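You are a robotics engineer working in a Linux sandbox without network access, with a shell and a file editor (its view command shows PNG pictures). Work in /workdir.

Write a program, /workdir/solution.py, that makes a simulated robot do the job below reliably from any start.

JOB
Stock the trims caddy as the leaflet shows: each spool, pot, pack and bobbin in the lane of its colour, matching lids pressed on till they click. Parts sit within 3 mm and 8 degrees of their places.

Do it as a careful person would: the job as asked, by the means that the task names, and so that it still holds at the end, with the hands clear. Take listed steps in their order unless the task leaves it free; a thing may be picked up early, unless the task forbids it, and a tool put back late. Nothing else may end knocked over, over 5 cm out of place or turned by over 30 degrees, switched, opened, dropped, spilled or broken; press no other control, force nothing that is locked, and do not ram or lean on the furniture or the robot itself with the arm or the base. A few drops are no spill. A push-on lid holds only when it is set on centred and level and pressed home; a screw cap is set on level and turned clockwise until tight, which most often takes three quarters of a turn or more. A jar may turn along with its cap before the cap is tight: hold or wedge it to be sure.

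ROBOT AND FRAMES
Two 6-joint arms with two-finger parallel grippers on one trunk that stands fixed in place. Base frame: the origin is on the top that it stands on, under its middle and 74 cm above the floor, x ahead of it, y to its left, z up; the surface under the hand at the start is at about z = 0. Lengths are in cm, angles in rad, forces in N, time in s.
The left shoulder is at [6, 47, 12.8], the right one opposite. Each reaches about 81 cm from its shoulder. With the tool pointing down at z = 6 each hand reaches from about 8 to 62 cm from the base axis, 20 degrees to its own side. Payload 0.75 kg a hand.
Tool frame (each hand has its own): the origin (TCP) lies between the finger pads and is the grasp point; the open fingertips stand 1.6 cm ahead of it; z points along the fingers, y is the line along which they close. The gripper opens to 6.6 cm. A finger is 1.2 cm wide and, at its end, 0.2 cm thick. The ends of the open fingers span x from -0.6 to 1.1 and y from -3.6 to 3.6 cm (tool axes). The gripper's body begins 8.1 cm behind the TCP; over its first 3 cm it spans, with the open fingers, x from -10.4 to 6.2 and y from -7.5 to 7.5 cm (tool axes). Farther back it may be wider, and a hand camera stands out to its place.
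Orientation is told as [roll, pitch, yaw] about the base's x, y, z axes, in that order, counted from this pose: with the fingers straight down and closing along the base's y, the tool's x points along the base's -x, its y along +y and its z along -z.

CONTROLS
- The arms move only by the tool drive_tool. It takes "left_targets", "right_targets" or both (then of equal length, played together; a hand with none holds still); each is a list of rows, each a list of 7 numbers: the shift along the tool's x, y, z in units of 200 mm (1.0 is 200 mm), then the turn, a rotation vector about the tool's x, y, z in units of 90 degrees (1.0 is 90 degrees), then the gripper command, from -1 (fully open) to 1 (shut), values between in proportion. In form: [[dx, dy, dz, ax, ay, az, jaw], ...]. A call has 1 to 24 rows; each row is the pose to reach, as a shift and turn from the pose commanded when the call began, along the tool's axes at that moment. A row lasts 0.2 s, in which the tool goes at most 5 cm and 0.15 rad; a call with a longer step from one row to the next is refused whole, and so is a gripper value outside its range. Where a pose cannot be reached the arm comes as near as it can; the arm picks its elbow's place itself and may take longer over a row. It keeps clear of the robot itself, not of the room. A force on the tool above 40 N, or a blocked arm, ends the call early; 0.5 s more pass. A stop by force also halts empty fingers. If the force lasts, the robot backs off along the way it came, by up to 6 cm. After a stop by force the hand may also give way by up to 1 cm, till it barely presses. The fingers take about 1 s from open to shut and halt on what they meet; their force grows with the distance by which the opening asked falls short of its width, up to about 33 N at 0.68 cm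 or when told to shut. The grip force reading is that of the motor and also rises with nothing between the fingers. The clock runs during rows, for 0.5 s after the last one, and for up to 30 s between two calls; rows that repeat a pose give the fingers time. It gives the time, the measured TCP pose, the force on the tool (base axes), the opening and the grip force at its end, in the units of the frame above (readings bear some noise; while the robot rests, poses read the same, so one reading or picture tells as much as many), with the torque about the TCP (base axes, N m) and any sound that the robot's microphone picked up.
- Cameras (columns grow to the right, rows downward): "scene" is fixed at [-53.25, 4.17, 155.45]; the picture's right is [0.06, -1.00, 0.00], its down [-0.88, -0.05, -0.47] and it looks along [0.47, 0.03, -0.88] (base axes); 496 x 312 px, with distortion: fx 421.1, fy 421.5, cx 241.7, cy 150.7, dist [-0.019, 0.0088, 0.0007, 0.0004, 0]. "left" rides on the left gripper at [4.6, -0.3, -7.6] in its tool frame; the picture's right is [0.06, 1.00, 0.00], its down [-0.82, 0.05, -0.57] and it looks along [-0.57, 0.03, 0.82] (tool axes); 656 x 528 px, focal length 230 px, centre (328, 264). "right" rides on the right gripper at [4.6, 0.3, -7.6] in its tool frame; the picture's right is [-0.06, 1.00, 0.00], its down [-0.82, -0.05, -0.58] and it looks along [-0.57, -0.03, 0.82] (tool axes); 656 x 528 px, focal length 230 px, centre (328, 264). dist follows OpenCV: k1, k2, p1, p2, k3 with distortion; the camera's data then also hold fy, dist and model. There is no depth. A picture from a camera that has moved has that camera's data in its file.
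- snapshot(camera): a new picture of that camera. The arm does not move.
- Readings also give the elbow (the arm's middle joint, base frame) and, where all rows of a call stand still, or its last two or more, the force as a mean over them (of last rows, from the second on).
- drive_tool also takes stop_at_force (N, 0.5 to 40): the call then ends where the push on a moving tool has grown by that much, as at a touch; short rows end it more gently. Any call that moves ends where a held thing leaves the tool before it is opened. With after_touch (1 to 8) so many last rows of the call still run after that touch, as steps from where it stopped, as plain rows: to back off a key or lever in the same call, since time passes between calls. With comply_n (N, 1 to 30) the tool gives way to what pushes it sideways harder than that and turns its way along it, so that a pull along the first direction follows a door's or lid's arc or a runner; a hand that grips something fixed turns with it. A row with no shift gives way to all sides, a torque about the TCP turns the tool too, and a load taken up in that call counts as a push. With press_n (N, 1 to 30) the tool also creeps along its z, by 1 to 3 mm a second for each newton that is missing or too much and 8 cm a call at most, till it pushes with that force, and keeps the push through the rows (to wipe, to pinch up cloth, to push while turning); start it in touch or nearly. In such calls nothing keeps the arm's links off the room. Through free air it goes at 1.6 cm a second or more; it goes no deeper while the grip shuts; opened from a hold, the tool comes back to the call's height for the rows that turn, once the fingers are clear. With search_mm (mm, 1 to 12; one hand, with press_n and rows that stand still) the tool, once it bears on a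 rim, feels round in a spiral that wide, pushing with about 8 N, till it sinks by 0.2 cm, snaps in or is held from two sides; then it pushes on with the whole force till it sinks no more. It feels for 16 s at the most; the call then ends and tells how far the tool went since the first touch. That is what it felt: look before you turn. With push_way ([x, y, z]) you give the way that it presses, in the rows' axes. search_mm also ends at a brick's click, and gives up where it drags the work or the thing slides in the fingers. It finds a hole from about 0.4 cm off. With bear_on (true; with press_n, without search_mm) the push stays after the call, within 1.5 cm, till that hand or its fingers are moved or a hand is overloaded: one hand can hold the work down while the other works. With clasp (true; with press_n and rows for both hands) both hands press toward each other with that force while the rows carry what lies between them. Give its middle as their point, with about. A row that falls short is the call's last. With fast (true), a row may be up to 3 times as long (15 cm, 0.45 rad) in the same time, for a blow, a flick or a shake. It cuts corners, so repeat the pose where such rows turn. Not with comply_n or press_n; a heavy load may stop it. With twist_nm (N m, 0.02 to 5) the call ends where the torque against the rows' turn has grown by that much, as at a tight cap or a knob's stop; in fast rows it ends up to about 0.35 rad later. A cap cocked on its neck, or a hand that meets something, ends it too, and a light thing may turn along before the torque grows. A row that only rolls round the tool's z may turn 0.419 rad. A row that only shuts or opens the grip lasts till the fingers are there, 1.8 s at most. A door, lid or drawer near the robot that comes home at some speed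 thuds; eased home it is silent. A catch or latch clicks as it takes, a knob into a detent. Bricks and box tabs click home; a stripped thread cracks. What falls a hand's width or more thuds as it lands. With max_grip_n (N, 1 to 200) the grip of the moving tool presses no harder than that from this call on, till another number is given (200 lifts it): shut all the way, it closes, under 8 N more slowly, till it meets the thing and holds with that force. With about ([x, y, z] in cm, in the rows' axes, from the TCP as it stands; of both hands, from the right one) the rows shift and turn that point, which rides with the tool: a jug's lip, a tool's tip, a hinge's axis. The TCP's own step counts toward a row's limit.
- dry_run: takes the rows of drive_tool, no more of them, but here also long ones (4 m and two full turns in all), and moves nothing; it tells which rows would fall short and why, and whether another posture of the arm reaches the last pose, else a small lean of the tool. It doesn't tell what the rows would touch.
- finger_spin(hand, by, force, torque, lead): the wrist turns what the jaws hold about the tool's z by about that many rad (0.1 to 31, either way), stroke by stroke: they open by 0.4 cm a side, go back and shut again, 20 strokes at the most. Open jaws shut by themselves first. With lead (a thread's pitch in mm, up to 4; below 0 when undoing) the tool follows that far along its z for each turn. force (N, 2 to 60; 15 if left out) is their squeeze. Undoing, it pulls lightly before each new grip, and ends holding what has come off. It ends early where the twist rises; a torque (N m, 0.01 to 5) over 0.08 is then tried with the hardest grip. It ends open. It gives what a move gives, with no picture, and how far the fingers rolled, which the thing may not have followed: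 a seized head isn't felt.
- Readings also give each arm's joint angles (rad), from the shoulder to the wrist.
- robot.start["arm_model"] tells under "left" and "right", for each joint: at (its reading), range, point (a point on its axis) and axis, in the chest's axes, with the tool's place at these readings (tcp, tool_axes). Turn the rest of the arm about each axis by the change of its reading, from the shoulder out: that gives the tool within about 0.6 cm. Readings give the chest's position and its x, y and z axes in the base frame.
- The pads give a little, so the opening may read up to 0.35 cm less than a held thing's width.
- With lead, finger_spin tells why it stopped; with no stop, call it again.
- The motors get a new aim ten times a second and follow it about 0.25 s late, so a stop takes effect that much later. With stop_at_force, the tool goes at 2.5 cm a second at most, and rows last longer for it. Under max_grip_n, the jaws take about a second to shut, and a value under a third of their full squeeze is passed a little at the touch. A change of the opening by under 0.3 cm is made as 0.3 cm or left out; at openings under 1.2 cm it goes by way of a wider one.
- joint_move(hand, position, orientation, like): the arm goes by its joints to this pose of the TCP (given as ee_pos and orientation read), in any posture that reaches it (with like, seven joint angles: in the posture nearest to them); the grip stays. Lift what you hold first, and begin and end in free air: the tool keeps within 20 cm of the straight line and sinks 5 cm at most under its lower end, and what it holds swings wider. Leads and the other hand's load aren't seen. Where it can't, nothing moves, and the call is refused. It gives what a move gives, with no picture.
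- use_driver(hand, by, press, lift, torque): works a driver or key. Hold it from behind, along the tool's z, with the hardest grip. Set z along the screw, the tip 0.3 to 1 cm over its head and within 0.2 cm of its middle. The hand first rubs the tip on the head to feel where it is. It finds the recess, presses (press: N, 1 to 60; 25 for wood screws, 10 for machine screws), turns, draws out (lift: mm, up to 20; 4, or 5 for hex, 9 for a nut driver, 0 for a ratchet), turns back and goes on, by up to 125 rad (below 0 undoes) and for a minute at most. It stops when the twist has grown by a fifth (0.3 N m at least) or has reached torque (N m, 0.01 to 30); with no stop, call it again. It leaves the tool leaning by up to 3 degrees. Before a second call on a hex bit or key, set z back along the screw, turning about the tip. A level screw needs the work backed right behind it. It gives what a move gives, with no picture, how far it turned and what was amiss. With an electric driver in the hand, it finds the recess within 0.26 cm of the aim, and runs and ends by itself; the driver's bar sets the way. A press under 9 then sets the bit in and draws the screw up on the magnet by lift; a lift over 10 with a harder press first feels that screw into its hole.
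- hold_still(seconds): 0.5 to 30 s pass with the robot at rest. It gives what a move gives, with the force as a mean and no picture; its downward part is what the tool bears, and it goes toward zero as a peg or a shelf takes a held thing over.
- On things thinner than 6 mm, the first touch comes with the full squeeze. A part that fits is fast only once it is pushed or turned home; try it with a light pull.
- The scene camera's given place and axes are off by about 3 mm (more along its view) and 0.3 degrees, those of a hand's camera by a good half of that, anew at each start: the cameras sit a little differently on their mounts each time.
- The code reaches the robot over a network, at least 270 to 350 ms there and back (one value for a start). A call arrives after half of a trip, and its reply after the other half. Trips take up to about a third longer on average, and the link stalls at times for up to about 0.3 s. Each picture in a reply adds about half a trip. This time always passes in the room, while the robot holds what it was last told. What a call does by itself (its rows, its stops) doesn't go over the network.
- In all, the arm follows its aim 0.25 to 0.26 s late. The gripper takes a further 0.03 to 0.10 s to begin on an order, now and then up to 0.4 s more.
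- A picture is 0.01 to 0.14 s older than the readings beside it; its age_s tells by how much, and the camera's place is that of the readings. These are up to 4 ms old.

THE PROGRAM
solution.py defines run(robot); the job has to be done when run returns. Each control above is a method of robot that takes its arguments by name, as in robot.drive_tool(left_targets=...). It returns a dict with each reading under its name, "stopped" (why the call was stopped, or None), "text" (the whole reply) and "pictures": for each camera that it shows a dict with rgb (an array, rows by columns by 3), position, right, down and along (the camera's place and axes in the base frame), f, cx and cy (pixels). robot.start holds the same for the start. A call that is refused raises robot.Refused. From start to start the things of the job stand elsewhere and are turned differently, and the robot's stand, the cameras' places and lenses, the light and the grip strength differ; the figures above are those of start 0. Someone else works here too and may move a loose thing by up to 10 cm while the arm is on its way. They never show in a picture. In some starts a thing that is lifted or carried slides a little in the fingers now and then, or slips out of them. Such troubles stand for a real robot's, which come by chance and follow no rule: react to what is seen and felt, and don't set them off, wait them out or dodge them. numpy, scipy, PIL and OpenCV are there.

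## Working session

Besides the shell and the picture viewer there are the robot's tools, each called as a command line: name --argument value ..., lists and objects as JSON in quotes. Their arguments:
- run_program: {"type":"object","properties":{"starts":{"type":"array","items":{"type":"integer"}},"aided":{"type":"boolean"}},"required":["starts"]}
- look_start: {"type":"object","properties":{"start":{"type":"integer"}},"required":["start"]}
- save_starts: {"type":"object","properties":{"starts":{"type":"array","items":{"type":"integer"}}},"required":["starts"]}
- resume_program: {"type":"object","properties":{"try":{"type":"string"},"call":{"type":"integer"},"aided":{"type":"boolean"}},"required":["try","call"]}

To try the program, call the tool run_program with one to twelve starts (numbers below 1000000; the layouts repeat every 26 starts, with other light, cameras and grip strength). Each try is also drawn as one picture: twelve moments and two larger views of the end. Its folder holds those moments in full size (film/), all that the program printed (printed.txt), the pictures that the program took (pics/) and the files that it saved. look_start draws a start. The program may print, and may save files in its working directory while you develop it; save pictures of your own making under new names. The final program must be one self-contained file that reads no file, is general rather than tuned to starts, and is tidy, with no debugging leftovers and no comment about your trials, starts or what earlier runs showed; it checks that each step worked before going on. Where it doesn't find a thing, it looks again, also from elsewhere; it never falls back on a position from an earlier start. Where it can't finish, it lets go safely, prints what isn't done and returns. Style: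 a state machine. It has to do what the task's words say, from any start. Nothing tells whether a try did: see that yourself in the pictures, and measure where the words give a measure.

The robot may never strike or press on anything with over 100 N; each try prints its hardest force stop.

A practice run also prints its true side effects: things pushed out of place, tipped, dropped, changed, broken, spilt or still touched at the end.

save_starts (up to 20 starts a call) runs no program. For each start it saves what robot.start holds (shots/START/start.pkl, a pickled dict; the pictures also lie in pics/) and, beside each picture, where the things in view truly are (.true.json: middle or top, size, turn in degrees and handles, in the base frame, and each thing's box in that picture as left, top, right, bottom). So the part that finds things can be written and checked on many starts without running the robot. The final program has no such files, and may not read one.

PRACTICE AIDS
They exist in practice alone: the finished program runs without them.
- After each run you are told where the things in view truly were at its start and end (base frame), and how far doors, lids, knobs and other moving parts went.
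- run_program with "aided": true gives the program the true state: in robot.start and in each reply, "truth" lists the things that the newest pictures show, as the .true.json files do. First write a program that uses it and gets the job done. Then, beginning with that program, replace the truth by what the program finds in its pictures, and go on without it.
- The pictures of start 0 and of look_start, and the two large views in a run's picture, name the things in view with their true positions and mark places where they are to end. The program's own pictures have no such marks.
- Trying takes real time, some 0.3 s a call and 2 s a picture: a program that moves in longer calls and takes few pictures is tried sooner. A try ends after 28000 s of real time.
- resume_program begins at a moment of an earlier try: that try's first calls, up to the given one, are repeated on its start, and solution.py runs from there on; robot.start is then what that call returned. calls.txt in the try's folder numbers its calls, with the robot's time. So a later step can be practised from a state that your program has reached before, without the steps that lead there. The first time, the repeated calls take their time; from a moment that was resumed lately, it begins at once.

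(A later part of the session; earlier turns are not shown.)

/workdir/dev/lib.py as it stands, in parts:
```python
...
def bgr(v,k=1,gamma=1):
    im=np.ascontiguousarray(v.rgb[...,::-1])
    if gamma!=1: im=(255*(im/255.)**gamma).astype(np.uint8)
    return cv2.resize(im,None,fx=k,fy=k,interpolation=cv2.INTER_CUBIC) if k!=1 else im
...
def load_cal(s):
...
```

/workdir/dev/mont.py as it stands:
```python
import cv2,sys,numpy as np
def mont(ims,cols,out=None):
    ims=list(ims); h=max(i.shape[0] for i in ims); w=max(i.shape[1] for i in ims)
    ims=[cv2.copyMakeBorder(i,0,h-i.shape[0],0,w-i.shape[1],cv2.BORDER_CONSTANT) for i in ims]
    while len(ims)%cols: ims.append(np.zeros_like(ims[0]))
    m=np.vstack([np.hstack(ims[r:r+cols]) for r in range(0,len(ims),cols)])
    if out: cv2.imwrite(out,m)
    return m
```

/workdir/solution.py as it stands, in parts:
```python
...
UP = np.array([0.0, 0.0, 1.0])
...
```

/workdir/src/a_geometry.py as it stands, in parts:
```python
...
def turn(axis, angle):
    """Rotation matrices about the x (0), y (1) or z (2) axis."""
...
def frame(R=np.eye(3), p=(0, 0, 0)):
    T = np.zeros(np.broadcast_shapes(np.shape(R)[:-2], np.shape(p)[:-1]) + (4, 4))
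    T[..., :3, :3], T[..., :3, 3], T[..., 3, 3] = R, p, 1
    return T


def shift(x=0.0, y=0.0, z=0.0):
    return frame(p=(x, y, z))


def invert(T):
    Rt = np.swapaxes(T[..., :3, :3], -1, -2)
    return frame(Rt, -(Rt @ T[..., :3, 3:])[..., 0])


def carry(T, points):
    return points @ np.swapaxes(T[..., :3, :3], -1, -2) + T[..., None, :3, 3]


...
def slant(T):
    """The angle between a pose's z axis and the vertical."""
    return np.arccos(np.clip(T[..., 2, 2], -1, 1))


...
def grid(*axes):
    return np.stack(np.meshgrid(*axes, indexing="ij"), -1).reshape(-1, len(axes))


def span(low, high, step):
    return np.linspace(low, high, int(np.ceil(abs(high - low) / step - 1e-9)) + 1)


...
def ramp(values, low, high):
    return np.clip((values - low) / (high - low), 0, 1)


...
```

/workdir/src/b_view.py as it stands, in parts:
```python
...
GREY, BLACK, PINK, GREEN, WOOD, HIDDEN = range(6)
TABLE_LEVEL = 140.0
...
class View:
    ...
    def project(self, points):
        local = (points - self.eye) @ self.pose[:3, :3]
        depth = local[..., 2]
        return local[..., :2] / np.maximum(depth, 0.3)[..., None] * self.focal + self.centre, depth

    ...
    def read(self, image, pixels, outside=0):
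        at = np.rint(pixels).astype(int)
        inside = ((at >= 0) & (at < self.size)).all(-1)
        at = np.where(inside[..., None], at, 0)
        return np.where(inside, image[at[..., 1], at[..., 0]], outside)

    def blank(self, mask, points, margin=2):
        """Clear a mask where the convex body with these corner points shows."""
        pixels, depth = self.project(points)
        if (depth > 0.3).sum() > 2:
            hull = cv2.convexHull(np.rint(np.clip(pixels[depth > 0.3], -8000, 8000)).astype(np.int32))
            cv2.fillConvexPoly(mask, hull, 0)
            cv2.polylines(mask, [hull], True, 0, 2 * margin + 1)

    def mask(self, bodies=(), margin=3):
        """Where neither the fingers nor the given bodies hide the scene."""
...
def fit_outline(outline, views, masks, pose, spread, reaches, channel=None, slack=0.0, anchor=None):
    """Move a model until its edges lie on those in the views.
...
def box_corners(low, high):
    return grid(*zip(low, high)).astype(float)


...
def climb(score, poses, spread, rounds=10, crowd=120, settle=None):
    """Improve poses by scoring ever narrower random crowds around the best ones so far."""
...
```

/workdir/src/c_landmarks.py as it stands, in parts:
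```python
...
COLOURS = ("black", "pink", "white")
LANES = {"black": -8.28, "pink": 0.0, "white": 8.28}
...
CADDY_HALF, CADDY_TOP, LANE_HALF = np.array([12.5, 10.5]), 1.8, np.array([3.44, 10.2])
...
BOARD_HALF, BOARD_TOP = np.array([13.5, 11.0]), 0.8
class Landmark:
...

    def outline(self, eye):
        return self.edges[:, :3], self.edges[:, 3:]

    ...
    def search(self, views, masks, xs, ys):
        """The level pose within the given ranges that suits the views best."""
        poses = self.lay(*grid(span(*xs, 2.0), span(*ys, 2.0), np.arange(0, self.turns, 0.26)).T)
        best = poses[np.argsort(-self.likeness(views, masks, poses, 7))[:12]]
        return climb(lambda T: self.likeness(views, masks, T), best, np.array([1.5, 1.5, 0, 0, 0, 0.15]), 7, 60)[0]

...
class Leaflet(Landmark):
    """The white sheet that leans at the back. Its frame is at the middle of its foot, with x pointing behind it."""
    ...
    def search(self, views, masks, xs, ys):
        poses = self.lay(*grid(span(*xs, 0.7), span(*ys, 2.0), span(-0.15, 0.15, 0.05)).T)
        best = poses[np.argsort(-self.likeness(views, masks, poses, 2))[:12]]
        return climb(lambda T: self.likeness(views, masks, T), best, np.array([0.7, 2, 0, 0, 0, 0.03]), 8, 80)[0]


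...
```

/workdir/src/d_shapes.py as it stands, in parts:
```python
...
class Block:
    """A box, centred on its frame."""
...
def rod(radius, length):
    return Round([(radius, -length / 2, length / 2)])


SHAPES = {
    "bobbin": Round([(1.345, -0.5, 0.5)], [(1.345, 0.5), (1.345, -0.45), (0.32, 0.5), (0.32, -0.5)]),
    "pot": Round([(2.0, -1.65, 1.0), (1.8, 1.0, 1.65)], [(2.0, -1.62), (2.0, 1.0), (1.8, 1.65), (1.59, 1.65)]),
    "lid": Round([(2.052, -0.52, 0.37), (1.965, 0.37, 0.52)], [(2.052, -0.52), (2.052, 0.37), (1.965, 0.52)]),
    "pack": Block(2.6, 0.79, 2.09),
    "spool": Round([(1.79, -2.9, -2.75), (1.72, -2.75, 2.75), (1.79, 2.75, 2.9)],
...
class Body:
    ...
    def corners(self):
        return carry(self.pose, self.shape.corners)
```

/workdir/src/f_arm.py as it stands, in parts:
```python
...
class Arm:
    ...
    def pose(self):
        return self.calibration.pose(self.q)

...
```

View /workdir/v/a.png

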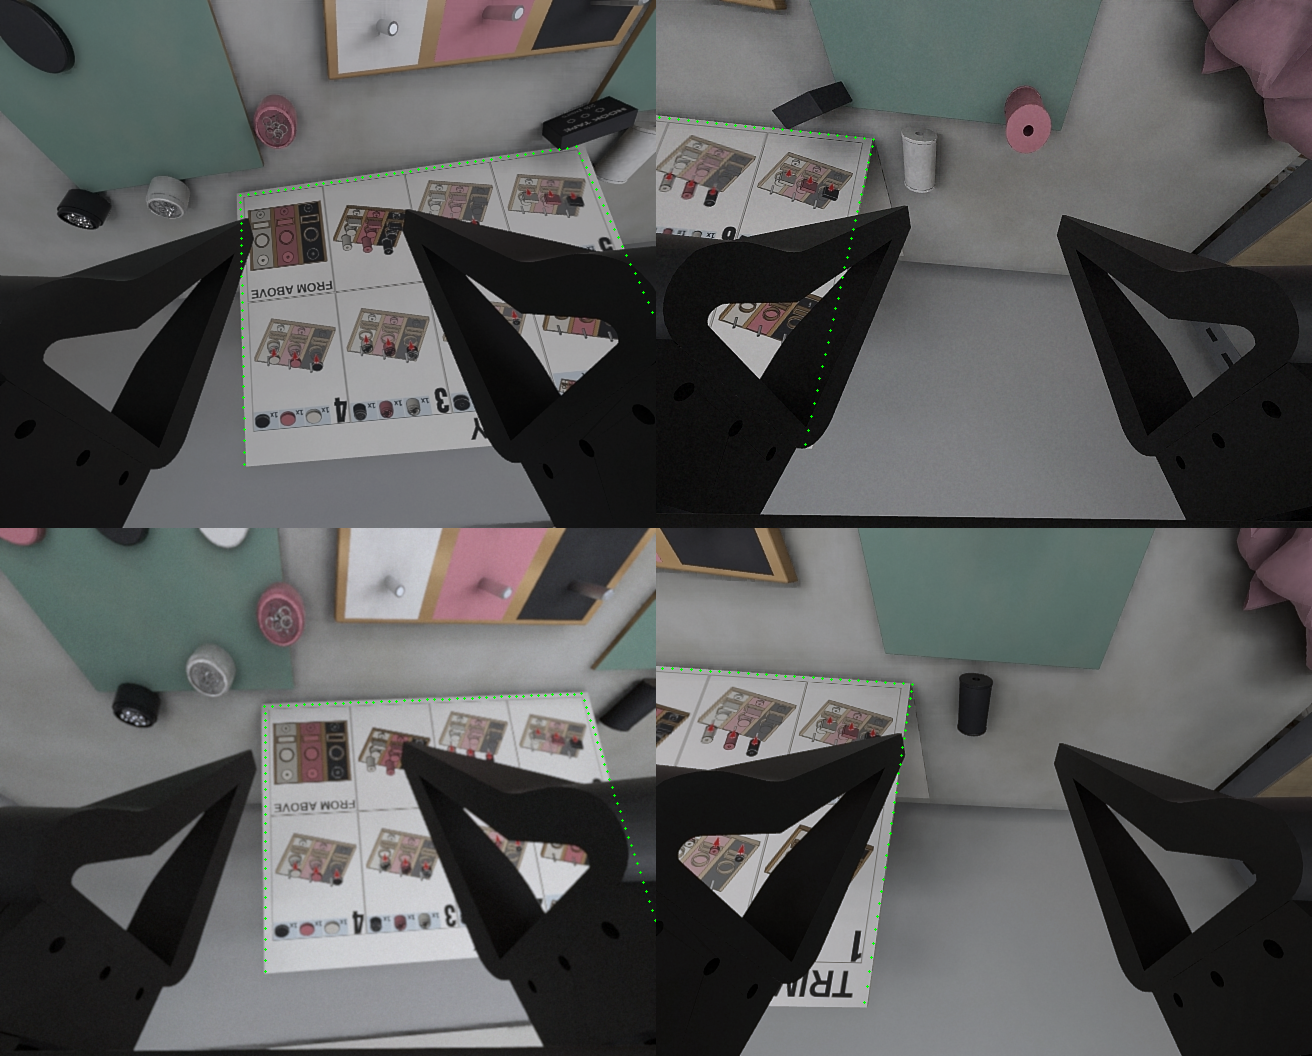

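```bash
cd /workdir && git init -q 2>/dev/null; printf 'runs\nshots\nv\npics\nstart0\n*.pkl\n' > .gitignore; git mv src/f_arm.py src/e_arm.py 2>/dev/null || mv src/f_arm.py src/e_arm.py
cat > src/f_finding.py <<'E'


# ---------------------------------------------------------------- finding the parts

KINDS = ("bobbin", "pot", "lid", "pack", "spool")
ON_SIDE, ON_END, OVER = turn(0, np.pi / 2), turn(1, np.pi / 2), turn(0, np.pi)
TABLE_XS, TABLE_YS = (3, 63), (-60, 60)


class Part(Body):
    """One of the things to stock. Its pose is None while it is not known where it is."""

    def __init__(self, kind, colour):
        super().__init__(SHAPES[kind], None)
        self.kind, self.colour, self.name = kind, colour, f"{colour} {kind}"
        self.seated = False


def smooth_level(level, usable):
    """The table's own brightness all over a picture, without what is lighter or darker on it."""
    small, usable = cv2.resize(level, None, fx=0.25, fy=0.25, interpolation=cv2.INTER_AREA), usable[2::4, 2::4]
    weight = usable.astype(np.float32)
    for _ in range(3):
        mean = (cv2.GaussianBlur(small * weight, (0, 0), 8) + 1e-3 * TABLE_LEVEL) / (
            cv2.GaussianBlur(weight, (0, 0), 8) + 1e-3)
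        weight = np.float32(usable / (1 + ((small / mean - 1) / 0.1) ** 2) ** 2)
    return cv2.resize(mean, level.shape[::-1])


def vividness(rgb):
    """High for the pink of the parts, lower for the mauve of the cloth, zero for grey."""
    return np.log(cv2.GaussianBlur(rgb.astype(np.float32), (0, 0), 1.2) + 10) @ np.float32([1, -0.1, -0.9])


class Clues:
    """How much each pixel of a view speaks for (100) or against (-100) a part of one colour.

    There are three maps: for faces that are turned sideways, for those turned up and for the mouth of a pot.
    """

    def __init__(self, view, colour, scene, others):
        self.view, kinds = view, view.kinds
        self.mask = view.mask([body.corners() for body in others])
        if colour == "white":
            bare = view.mask([body.corners() for body in scene.slabs()]) > 0
            level = cv2.GaussianBlur(view.rgb.mean(2, dtype=np.float32), (0, 0), 0.8)
            ratio = level / smooth_level(level, bare & (kinds == GREY))
            light = ramp(ratio, 1.03, 1.17)
            grain = cv2.blur(abs(ratio - cv2.GaussianBlur(ratio, (0, 0), 2)), (7, 7))
            plain = np.where(kinds == BLACK, -0.3, -1.0)
            side = np.where(kinds == GREY, np.where(bare, light - 0.15, 1), plain)
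            top = np.where(kinds == GREY, np.where(bare, 2 * light - 1, 1), plain)
            mouth = np.where((kinds == GREY) | (kinds == BLACK), np.where(bare, 2 * ramp(grain, 0.01, 0.035) - 1, 1), -1)
        else:
            if colour == "pink":
                top = np.select([kinds == PINK, kinds == BLACK], [2 * ramp(vividness(view.rgb), 0.17, 0.24) - 1, -0.3], -1)
            else:
                top = np.where(kinds == BLACK, 1.0, -1.0)
            side, mouth = top, np.where((kinds == GREY) | (kinds == BLACK), np.maximum(top, -0.2), top)
        telling = self.mask.copy()
        view.blank(telling, scene.caddy.lane(colour))
        self.maps = np.array([100 * cv2.GaussianBlur(np.float32(values * telling), (0, 0), 1.0)
                              for values in (side, top, mouth)]).astype(np.int8)

    def strike(self, body):
        """Leave out what a body that has been found hides."""
        self.view.blank(self.mask, body.corners())
        self.maps *= self.mask > 0

    def worth(self, point):
        """How good a look the view gives of things at a point; zero if they are hidden."""
        pixels, depth = self.view.project(point + box_corners([-1.5] * 3, [1.5] * 3))
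        share = np.mean((self.view.read(self.mask, pixels) > 0) & (depth > 2))
        return share ** 2 / np.linalg.norm(point - self.view.eye)

    def cover(self, kind, poses, middle):
        """The area of the clues that a part would cover at each pose, in square cm as seen at middle."""
        view, facets = self.view, SHAPES[kind].facets
        points, normals, areas = facets[:, :3], facets[:, 3:6], facets[:, 6]
        pixels, depth = view.project(carry(poses, points))
        eyes = carry(invert(poses), view.eye[None])[:, 0]
        facing = np.maximum(eyes @ normals.T - (points * normals).sum(1), 0)
        layer = (poses[:, 2, :3] @ normals.T > 0.55).astype(int)
        if kind == "pot":
            layer[:, normals[:, 2] > 0.5] = 2
        column, row = np.moveaxis(np.clip(np.rint(pixels).astype(int), 0, view.size - 1), -1, 0)
        scale = view.project(middle)[1] ** 3 / np.linalg.norm(middle - view.eye) / np.maximum(depth, 1) ** 3
        return (self.maps[layer, row, column] * facing * scale) @ areas / 100


def best_clues(clues, point, count):
    ranked = sorted(clues, key=lambda clue: -clue.worth(point))[:count]
    return [clue for clue in ranked if clue.worth(point) > 0.25 * ranked[0].worth(point)]


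def spots(clues, xs, ys):
    """Places in the given ranges at which the views agree that something of the colour stands."""
    axes = span(*xs, 0.6), span(*ys, 0.6), span(0.8, 6.4, 0.8)
    points = grid(*axes)
    total, weights = np.zeros(len(points)), np.zeros(len(points))
    for clue in clues:
        pixels, depth = clue.view.project(points)
        seen = (clue.view.read(clue.mask, pixels) > 0) & (depth > 3)
        weight = seen * np.minimum(1, 30 / np.linalg.norm(points - clue.view.eye, axis=1)) ** 3
        total += weight * clue.view.read(clue.maps[1:].max(0), pixels) / 100
        weights += weight
    votes = (total / (weights + 0.6)).reshape([len(axis) for axis in axes])
    votes = gaussian_filter1d(gaussian_filter1d(votes, 0.8, axis=0), 0.8, axis=1).ravel()
    points, votes = points[votes > 0.15], votes[votes > 0.15]
    found = []
    while len(points) and len(found) < 14:
        found.append(points[votes.argmax()])
        apart = np.linalg.norm((points - found[-1])[:, :2], axis=1) > 3.2
        points, votes = points[apart], votes[apart]
    return found


def attitudes(kind):
    """The ways in which a part can rest, each as a set of turns about the vertical."""
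    yaws = turn(2, np.arange(0, np.pi, np.pi / 8))
    if kind == "pack":
        return [yaws, yaws @ ON_SIDE, yaws @ ON_END]
    return [np.eye(3)[None], yaws @ ON_SIDE if kind in ("bobbin", "spool") else np.vstack([yaws, -yaws @ np.diag([1, 1, -1])]) @ ON_SIDE]


def match(kind, clues, poses, scene, spread=(0.7, 0.2)):
    """The pose near one of the given ones at which a part covers the clues best, and the area it covers per view."""
    shape, middle = SHAPES[kind], poses[:, :3, 3].mean(0)

    def score(crowd):
        gap = scene.gap_under(shape, crowd)
        afloat = np.maximum(abs(gap) - 0.25, 0)
        return np.mean([clue.cover(kind, crowd, middle) for clue in clues], 0) - 2 * afloat ** 2

    best = poses[np.argsort(-score(poses))[:6]]
    return climb(score, best, np.repeat(spread, 3) * (1, 1, 1, 1, 1, kind == "pack"), 9, 60)


def sharpen(kind, clues, pose, slack=0.12):
    """Fit a part's edges, from a pose that is roughly right."""
    spread = [0.3, 0.3, 0.3, 0.12, 0.12, 0.1 if kind == "pack" else 0.001]
    return fit_outline(SHAPES[kind].outline, [clue.view for clue in clues], [clue.mask for clue in clues], pose,
                       spread, (5, 4, 3, 2, 2), slack=slack)
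E
cat > src/g_scene.py <<'E'


# ---------------------------------------------------------------- what is known of the table

CADDY_SLAB, BOARD_SLAB = Block(*CADDY_HALF, CADDY_TOP / 2), Block(*BOARD_HALF, BOARD_TOP / 2)


class Scene:
    def slabs(self):
        """The caddy's tray and the boards."""
        return [Body(shape, mark.pose @ shift(z=-shape.half[2]))
                for mark, shape in [(self.caddy, CADDY_SLAB)] + [(board, BOARD_SLAB) for board in self.boards]]

    def floor(self, points):
        """The height of the surface under each point."""
        height = np.zeros(points.shape[:-1])
        for slab in self.slabs():
            inside = (abs((points - slab.pose[:3, 3]) @ slab.pose[:3, :2]) < slab.shape.half[:2]).all(-1)
            height = np.maximum(height, inside * 2 * slab.shape.half[2])
        return height

    def gap_under(self, shape, poses):
        points = carry(poses, shape.frame)
        return (points[..., 2] - self.floor(points)).min(-1)

    def rest(self, shape, poses):
        """The poses, let down on to the surface under them."""
        return frame(p=-self.gap_under(shape, poses)[..., None] * UP) @ poses
E
python - <<'E'
s=open('src/c_landmarks.py').read()
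s=s.replace('''    def outline(self, eye):
        """Its edges between wood and paint''','''    def lane(self, colour):
        return carry(self.pose, box_corners((*-LANE_HALF, 0), (*LANE_HALF, 0)) + (LANES[colour], 0, 0))

    def outline(self, eye):
        """Its edges between wood and paint''')
open('src/c_landmarks.py','w').write(s)
s=open('src/g_scene.py').read().replace('shape.frame','shape.corners')
open('src/g_scene.py','w').write(s)
E
cat > dev/t_find.py <<'E'
exec(open('/workdir/dev/lib.py').read())
for s in map(int,sys.argv[1:]):
    arms,V,cad,boards,T=load_cal(s); sc=Scene(); sc.caddy=cad; sc.boards=boards
    vs=[v for v in V if v.tag!='start']; l=Leaflet(); l.pose=l.search(vs,[v.mask() for v in vs],(40,62),(-18,18))
    fixed=[Body(Block(.3,21,15),l.pose@frame(turn(1,l.lean))@shift(0,0,15)),Body(rod(4.8,16),shift())]+[Body(rod(11.2,3),shift(6,y,0)) for y in(-47,47)]+[Body(rod(7,30),shift(6,y,15)) for y in(-47,47)]
    for col in COLOURS:
        t=time.time(); clues=[Clues(v,col,sc,fixed) for v in vs]; t1=time.time(); S=spots(clues,TABLE_XS,TABLE_YS); t2=time.time()
        for p in S:
            cl=best_clues(clues,p,6); res=[]
            near=min((k for k in T if k[1]==col),key=lambda k:np.linalg.norm((T[k][0]-p)[:2])); d=np.linalg.norm((T[near][0]-p)[:2])
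            for kind in KINDS:
                best=None
                for R in attitudes(kind):
                    P=frame(R[:,None],p+grid([-1,0,1],[-1,0,1],[0])[None]).reshape(-1,4,4); r=match(kind,cl,sc.rest(SHAPES[kind],P),sc)
                    if best is None or r[1]>best[1]: best=r
                f=sharpen(kind,cl,best[0]); res.append('%s %4.1f/%.2f'%(kind[:3],best[1],f.support))
                if kind==near[0] and d<3.5: res[-1]='['+res[-1]+']'; err='%s %d/%d'%((f.pose[:3,3]-T[near][0]).round(1),np.degrees(slant(f.pose)),T[near][1]['tilt'])
            print(col[0],p.round(),len(cl),' '.join(res),err if d<3.5 else '')
        print('time',round(t1-t,1),round(t2-t1,1),round(time.time()-t2,1))
E
python dev/t_find.py 4 17
```

```text
b [49. 13.  2.] 6 bob  6.1/0.35 pot 11.2/0.27 lid  9.5/0.35 [pac 13.5/0.84] spo 11.4/0.32 [ 0.1  0.1 -0. ] 11/12
b [34. 19.  2.] 6 bob  6.3/0.20 pot 12.8/0.34 lid 11.2/0.41 pac 12.2/0.30 [spo 14.6/0.93] [-0.   0.2  0. ] 0/0
b [ 37. -35.   2.] 6 bob  6.1/0.25 pot  3.7/0.28 [lid  8.6/0.80] pac  2.0/0.24 spo -0.4/0.27 [-0.  -0.1  0.1] 1/0
b [ 50. -44.   2.] 6 bob  6.5/0.26 [pot 13.0/0.74] lid 10.7/0.54 pac 10.5/0.38 spo  7.8/0.34 [ 0.1 -0.3 -0.1] 14/16
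b [50. 10.  2.] 6 bob  7.3/0.40 pot 12.9/0.35 lid 11.0/0.39 [pac 14.4/0.83] spo 12.6/0.31 [ 0.1  0.1 -0.1] 11/12
b [ 22. -40.   2.] 3 [bob  4.4/0.88] pot  0.7/0.15 lid  1.8/0.28 pac -1.3/0.25 spo -4.8/0.17 [-0.  -0.1 -0.1] 0/0
b [ 52. -46.   1.] 6 bob  7.3/0.31 [pot 15.1/0.74] lid 12.6/0.50 pac 12.1/0.38 spo  9.1/0.32 [ 0.1 -0.3 -0.1] 14/16
b [52. 59.  6.] 3 bob  6.1/0.17 pot 15.2/0.25 lid 12.0/0.28 pac 18.3/0.27 spo 18.7/0.27 
b [55. 60.  5.] 3 bob  7.4/0.23 pot 18.3/0.28 lid 14.8/0.29 pac 20.9/0.36 spo 22.6/0.27 
b [48. 55.  1.] 3 bob  4.1/0.23 pot  4.6/0.13 lid  5.6/0.26 pac  7.4/0.28 spo  1.3/0.20 
b [49. 60.  6.] 2 bob  5.7/0.23 pot 13.6/0.30 lid 10.9/0.41 pac 16.0/0.42 spo 16.2/0.42 
b [28. 60.  6.] 3 bob  2.0/0.22 pot  3.9/0.27 lid  1.9/0.26 pac  5.0/0.27 spo  5.2/0.34 
b [46. 11.  5.] 6 bob  5.9/0.40 pot 10.8/0.33 lid  9.6/0.37 [pac 12.6/0.86] spo 10.6/0.39 [ 0.1  0.2 -0. ] 11/12
b [58. 58.  6.] 3 bob  3.8/0.17 pot 12.1/0.27 lid  8.8/0.30 pac 14.1/0.45 spo 13.8/0.31 
time 0.1 0.5 8.3
p [47. 31.  6.] 6 bob  6.4/0.26 pot 12.9/0.30 lid 10.4/0.37 pac 12.5/0.29 [spo 14.4/0.82] [-0.   0.2  0.1] 0/0
p [ 37. -44.   2.] 6 bob  5.8/0.21 pot  5.7/0.26 [lid  7.9/0.71] pac  4.2/0.23 spo  0.5/0.27 [-0.  -0.1  0.1] 1/0
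p [26. 21.  3.] 6 bob  4.9/0.27 pot  4.7/0.17 lid  7.9/0.23 [pac 11.1/0.84] spo  3.6/0.20 [-0.1  0.2 -0. ] 0/0
p [ 44. -19.   2.] 6 bob  3.9/0.35 [pot  6.2/0.61] lid  5.1/0.44 pac  2.0/0.32 spo  1.6/0.36 [-0.1 -0.1  0.1] 2/0
p [25. 24.  3.] 6 bob  4.6/0.25 pot  4.4/0.16 lid  7.4/0.32 [pac 10.4/0.84] spo  3.3/0.20 [-0.1  0.2 -0. ] 0/0
p [ 27. -22.   2.] 6 [bob  2.5/0.71] pot -2.5/0.13 lid -0.6/0.19 pac -5.4/0.15 spo -9.2/0.15 [-0.1 -0.1 -0. ] 1/0
p [50. 32.  2.] 6 bob  7.7/0.27 pot 16.0/0.27 lid 13.2/0.32 pac 14.3/0.30 [spo 17.5/0.81] [-0.   0.2  0.1] 0/0
p [ 46. -21.   1.] 6 bob  3.9/0.35 [pot  6.8/0.71] lid  5.3/0.42 pac  1.6/0.34 spo  0.3/0.36 [ 0.  -0.2 -0.1] 0/0
time 0.2 0.5 5.9
w [38.  7.  3.] 6 bob  0.4/0.27 pot 10.9/0.24 lid  0.5/0.31 pac  0.3/0.15 spo -2.4/0.17 
w [41.  8.  1.] 6 bob  0.3/0.38 pot 10.4/0.18 lid  0.0/0.25 pac -0.6/0.20 spo -1.0/0.19 
w [33.  8.  2.] 6 bob -1.2/0.16 pot  5.5/0.21 lid -2.4/0.18 pac -4.2/0.25 spo -3.8/0.24 
w [25.  6.  2.] 6 bob -0.6/0.15 pot  8.7/0.19 lid -1.5/0.17 pac -4.4/0.17 spo -5.7/0.22 
w [ 32. -23.   2.] 6 bob  6.2/0.20 pot  9.1/0.38 [lid 11.4/0.77] pac  8.5/0.27 spo  6.3/0.22 [-0.  -0.1  0.1] 1/0
w [34. 19.  2.] 6 bob -1.0/0.22 pot  7.5/0.34 lid -2.2/0.25 pac -5.1/0.26 spo -6.7/0.93 
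w [24. 10.  2.] 6 bob -0.6/0.14 pot  8.7/0.20 lid -1.5/0.14 pac -4.2/0.16 spo -6.1/0.22 
w [53. 21.  3.] 6 bob  4.4/0.28 pot 10.3/0.30 lid  7.7/0.40 pac  8.8/0.37 [spo  9.2/0.78] [ 0.1  0.2 -0.1] 88/90
w [ 37. -35.   2.] 6 bob -1.1/0.16 pot -1.3/0.38 lid -2.5/0.25 pac -6.7/0.24 spo -11.6/0.28 
w [ 50. -34.   4.] 6 bob  3.7/0.23 [pot 11.5/0.64] lid  3.8/0.31 pac  3.6/0.27 spo  2.7/0.24 [ 0.1 -0.1  0. ] 16/16
w [41.  5.  2.] 6 bob  0.2/0.35 pot 10.7/0.20 lid  0.3/0.26 pac  0.3/0.21 spo -1.6/0.19 
w [ 51. -44.   4.] 6 bob -1.0/0.32 pot  8.0/0.52 lid -1.8/0.33 pac -1.0/0.06 spo -1.9/0.09 
w [33. 35.  4.] 6 bob  4.3/0.29 pot  7.3/0.26 lid  7.3/0.30 [pac 10.7/0.79] spo  5.7/0.24 [-0.   0.2  0. ] 0/0
w [56. 21.  2.] 6 bob  5.8/0.25 pot 10.5/0.46 lid  9.4/0.36 pac 10.8/0.41 [spo 11.9/0.80] [ 0.1  0.1 -0.1] 88/90
time 0.4 0.5 10.9
b [52. 28.  2.] 6 bob  6.4/0.30 pot 14.9/0.30 lid 12.7/0.37 pac 16.7/0.35 [spo 18.3/0.74] [ 0.   0.2 -0.2] 90/90
b [55. 28.  2.] 6 bob  7.5/0.34 pot 17.1/0.32 lid 14.5/0.38 pac 18.0/0.35 [spo 20.3/0.76] [ 0.1  0.2 -0.2] 90/90
b [ 49. -29.   2.] 6 bob  6.1/0.34 [pot 11.6/0.72] lid  9.6/0.55 pac  8.0/0.33 spo  5.2/0.37 [ 0.1 -0.1 -0.1] 14/16
b [43. 43.  1.] 6 bob  5.0/0.33 pot 10.2/0.35 lid  7.7/0.38 [pac 11.7/0.75] spo  6.8/0.28 [-0.   0.4 -0.3] 90/90
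b [46. 44.  2.] 6 bob  5.3/0.34 pot 10.3/0.35 lid  7.7/0.37 [pac 12.2/0.76] spo  6.2/0.27 [-0.   0.4 -0.2] 91/90
b [ 22. -31.   2.] 6 [bob  2.8/0.84] pot -1.3/0.17 lid  0.3/0.27 pac -4.1/0.26 spo -8.1/0.21 [-0.1 -0.   0.1] 0/0
b [ 27. -20.   2.] 6 bob  2.4/0.25 pot  1.7/0.41 [lid  2.8/0.79] pac -1.4/0.21 spo -3.8/0.27 [-0.  -0.   0.1] 0/0
b [ 52. -30.   1.] 6 bob  7.4/0.36 [pot 14.4/0.72] lid 11.9/0.55 pac  9.7/0.34 spo  6.6/0.37 [ 0.1 -0.1 -0.1] 14/16
b [46. 57.  2.] 3 bob  2.6/0.33 pot  1.3/0.18 lid  3.0/0.32 pac  2.1/0.35 spo -3.4/0.20 
b [44. 52.  2.] 4 bob  2.1/0.31 pot  1.0/0.19 lid  2.7/0.28 pac  2.0/0.31 spo -2.4/0.18 
b [41. 48.  2.] 5 bob  3.6/0.37 pot  7.2/0.32 lid  5.7/0.38 pac  7.2/0.42 spo  4.8/0.32 
b [63. 60.  6.] 2 bob  2.7/0.20 pot 15.3/0.24 lid  9.1/0.24 pac 13.1/0.21 spo 17.6/0.23 
b [ 8. 55.  6.] 1 bob  3.6/0.18 pot  5.4/0.17 lid  5.3/0.37 pac  5.9/0.36 spo  5.7/0.42 
b [23. 48.  1.] 4 bob  0.5/0.41 pot -1.2/0.14 lid -0.5/0.25 pac -1.7/0.21 spo -3.1/0.18 
time 0.1 0.5 9.1
p [26. 20.  4.] 6 bob  5.3/0.17 pot  9.9/0.20 lid  8.7/0.26 pac  8.8/0.19 [spo 10.5/0.70] [-0.1  0.1 -0. ] 0/0
p [32. 43.  2.] 6 bob  6.5/0.23 pot 13.7/0.26 lid 12.8/0.22 [pac 16.7/0.78] spo 12.3/0.33 [-0.1  0.3 -0.1] 91/90
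p [ 48. -20.   2.] 6 [bob  3.2/0.75] pot  0.1/0.20 lid  1.0/0.25 pac -1.1/0.29 spo  0.0/0.00 [ 0.  -0.   0.1] 0/0
p [ 33. -36.   2.] 6 bob  4.9/0.24 pot  2.5/0.29 [lid  6.0/0.74] pac -0.7/0.19 spo -3.2/0.26 [-0.  -0.   0.1] 0/0
p [ 43. -22.   1.] 6 bob  3.4/0.36 [pot  5.4/0.60] lid  4.7/0.41 pac  1.7/0.33 spo  3.2/0.35 [ 0.2 -0.  -0.2] 0/0
p [29. 42.  2.] 5 bob  5.5/0.31 pot 11.4/0.29 lid 10.8/0.30 [pac 14.0/0.76] spo 10.4/0.45 [-0.   0.3 -0.1] 91/90
time 0.2 0.5 4.5
w [33. -9.  2.] 6 bob -0.2/0.24 pot 11.8/0.16 lid -0.0/0.20 pac -1.0/0.20 spo -2.3/0.24 
w [32. -6.  2.] 6 bob -0.0/0.27 pot 10.8/0.17 lid -0.3/0.20 pac -0.9/0.17 spo -2.5/0.17 
w [40.  4.  2.] 6 bob -0.1/0.23 pot  4.6/0.17 lid -0.5/0.23 pac -0.8/0.14 spo -1.5/0.14 
w [ 28. -20.   2.] 6 bob  0.0/0.17 pot  2.6/0.45 lid -0.5/0.25 pac -3.5/0.24 spo  1.8/0.27 
w [ 34. -18.   2.] 6 bob  6.2/0.23 pot  9.4/0.28 [lid 11.1/0.76] pac  7.9/0.28 spo  5.9/0.26 [ 0.  -0.   0.2] 1/0
w [36. -4.  2.] 6 bob -0.7/0.14 pot  9.6/0.16 lid -1.4/0.19 pac -0.6/0.20 spo -0.9/0.18 
w [41. 27.  2.] 6 bob  6.5/0.18 pot 14.7/0.20 lid 12.1/0.28 pac 14.8/0.21 [spo 17.7/0.66] [-0.1  0.2  0.1] 0/0
w [ 50. -28.   4.] 6 bob -0.7/0.34 pot  8.8/0.36 lid -0.0/0.34 pac -0.0/0.24 spo -0.4/0.22 
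w [29. -9.  2.] 6 bob -0.1/0.28 pot  8.6/0.19 lid  0.2/0.21 pac -0.5/0.19 spo -1.5/0.17 
w [44. 44.  2.] 6 bob -1.0/0.47 pot  9.5/0.30 lid -1.0/0.16 pac -0.1/0.13 spo -1.4/0.11 
w [ 44. -41.   4.] 6 bob  3.1/0.25 [pot 11.9/0.60] lid  3.1/0.32 pac  1.3/0.24 spo -0.2/0.19 [-0.  -0.1 -0. ] 17/16
w [ 24. -38.   2.] 6 [bob  4.9/0.86] pot  2.4/0.18 lid  3.9/0.27 pac  2.9/0.24 spo  1.9/0.23 [-0.   0.   0.1] 0/0
w [35.  0.  2.] 6 bob -1.6/0.24 pot  3.5/0.18 lid -1.2/0.19 pac -1.1/0.27 spo -2.1/0.24 
w [46. 47.  1.] 5 bob  0.5/0.10 pot 10.7/0.32 lid  0.5/0.13 pac  0.2/0.17 spo -1.2/0.14 
time 0.4 0.5 9.9
```

```bash
cd /workdir && python - <<'E'
s=open('src/f_finding.py').read()
s=s.replace('''            mouth = np.where((kinds == GREY) | (kinds == BLACK), np.where(bare, 2 * ramp(grain, 0.01, 0.035) - 1, 1), -1)
''','''            mouth = np.where(kinds == GREY, np.where(bare, 2 * ramp(grain, 0.01, 0.035) - 1, 1), plain)
''')
open('src/f_finding.py','w').write(s)
E
cat > /tmp/a.py <<'E'
exec(open('/workdir/dev/lib.py').read())
ims=[]
for s in (3,9,15,17,22,0):
    arms,V,cad,boards,T=load_cal(s); sc=Scene(); sc.caddy=cad; sc.boards=boards
    vs=[v for v in V if v.tag=='survey' and v.arm.side=='left']
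    for col in COLOURS:
        p,t=T['pack',col]
        if t['tilt']<45 and s not in(0,22): continue
        cl=best_clues([Clues(v,col,sc,[]) for v in vs],p,6)
        P,_=max((match('pack',cl,frame(R,p),sc) for R in attitudes('pack')),key=lambda r:r[1]); f=sharpen('pack',cl,P); P=f.pose
        best=None
        for c in cl:
            e=carry(invert(P),c.view.eye[None])[0]; q=c.worth(p)*abs(e[1])/np.linalg.norm(e)
            if best is None or q>best[0]: best=(q,c,np.sign(e[1]))
        _,c,sg=best; G=grid(np.arange(2.1,-2.1,-.025),np.arange(-2.6,2.6,.025)); X=np.c_[-sg*G[:,1],np.full(len(G),sg*.79),G[:,0]]
        u,_=c.view.project(carry(P,X)); im=cv2.remap(bgr(c.view,1,.7),u.reshape(168,208,2).astype(np.float32),None,cv2.INTER_CUBIC); cv2.putText(im,'%d %.2f'%(s,f.support),(0,10),0,.35,(0,0,255)); ims.append(im)
mont(ims,6,'v/a.png')
E
python /tmp/a.py
```

```text
(no output)
```

View /workdir/v/a.png

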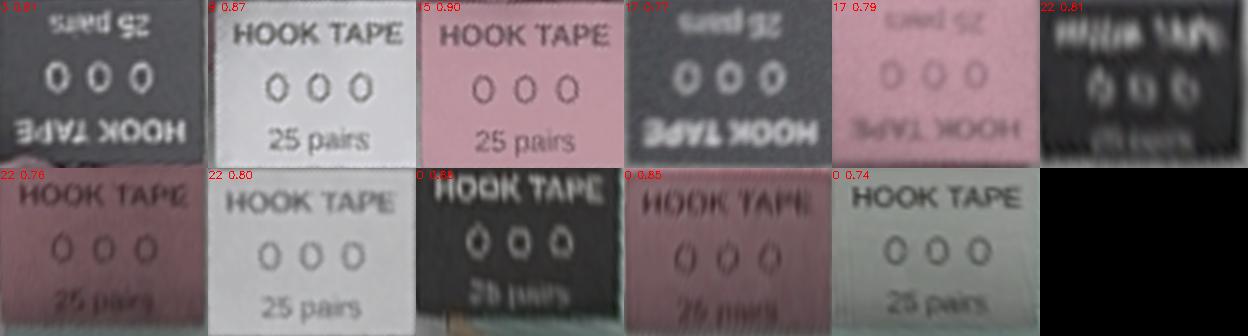

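```bash
cd /workdir && grep -n -i "stop\|block" runs/010_start0/printed.txt runs/010_start0/calls.txt | head; grep -l -i "block" runs/*/printed.txt; sed -n 1,12p runs/010_start0/calls.txt | cut -c1-200; python - <<'E'
exec(open('/workdir/dev/lib.py').read())
for s in (0,1,6):
    L=pickle.load(open(f'runs/010_start{s}/log.pkl','rb'))
    for e in L:
        if 'pic' in e and e['side']=='right' and e['tag']=='survey':
            r=e['r']; 
            if r['right_joint angles'][1]<-.1: print(s,r['right_ee_pos'],r['right_joint angles'],r['right_elbow'],r['stopped'])
E
```

```text
runs/010_start0/printed.txt:1:right  stopped in row 4 (right hand): the arm was blocked; the commanded pose is now the measured one
runs/010_start0/printed.txt
1 1.3 s drive_tool
2 2.3 s drive_tool
3 2.6 s snapshot
4 5.6 s drive_tool
5 5.9 s snapshot
6 8.3 s drive_tool
7 8.6 s snapshot
8 11.4 s drive_tool
9 11.7 s snapshot
10 13.7 s drive_tool
11 14.0 s snapshot
12 15.8 s drive_tool
0 [16.12, -26.66, 20.88] [0.932, -0.349, 0.0, 2.014, 0.202, 1.623, 0.93] [3.23, -50.71, 43.0] None
0 [21.77, -33.21, 20.71] [0.654, -0.442, 0.0, 2.075, 0.068, 1.588, 0.642] [0.09, -51.5, 42.48] stopped in row 4 (right hand): the arm was blocked; the commanded pose is now the measured one
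0 [31.88, -34.92, 19.34] [0.407, -0.166, 0.0, 1.878, 0.044, 1.532, 0.389] [6.79, -46.6, 43.4] None
1 [16.2, -26.65, 21.08] [0.927, -0.349, 0.0, 2.007, 0.206, 1.628, 0.927] [3.2, -50.69, 42.99] None
1 [24.99, -36.81, 21.1] [0.478, -0.473, 0.0, 2.082, 0.016, 1.536, 0.475] [-1.4, -50.81, 42.2] None
1 [35.33, -39.03, 20.84] [0.258, -0.183, 0.0, 1.84, 0.01, 1.48, 0.26] [6.4, -46.88, 43.4] None
6 [16.21, -26.98, 20.94] [0.923, -0.354, 0.0, 2.016, 0.199, 1.63, 0.916] [3.1, -50.9, 42.98] None
6 [25.11, -36.91, 21.01] [0.48, -0.471, 0.0, 2.084, 0.009, 1.531, 0.482] [-1.41, -50.79, 42.22] None
6 [35.26, -39.11, 20.73] [0.255, -0.183, 0.0, 1.843, 0.012, 1.482, 0.255] [6.4, -46.88, 43.4] None
```

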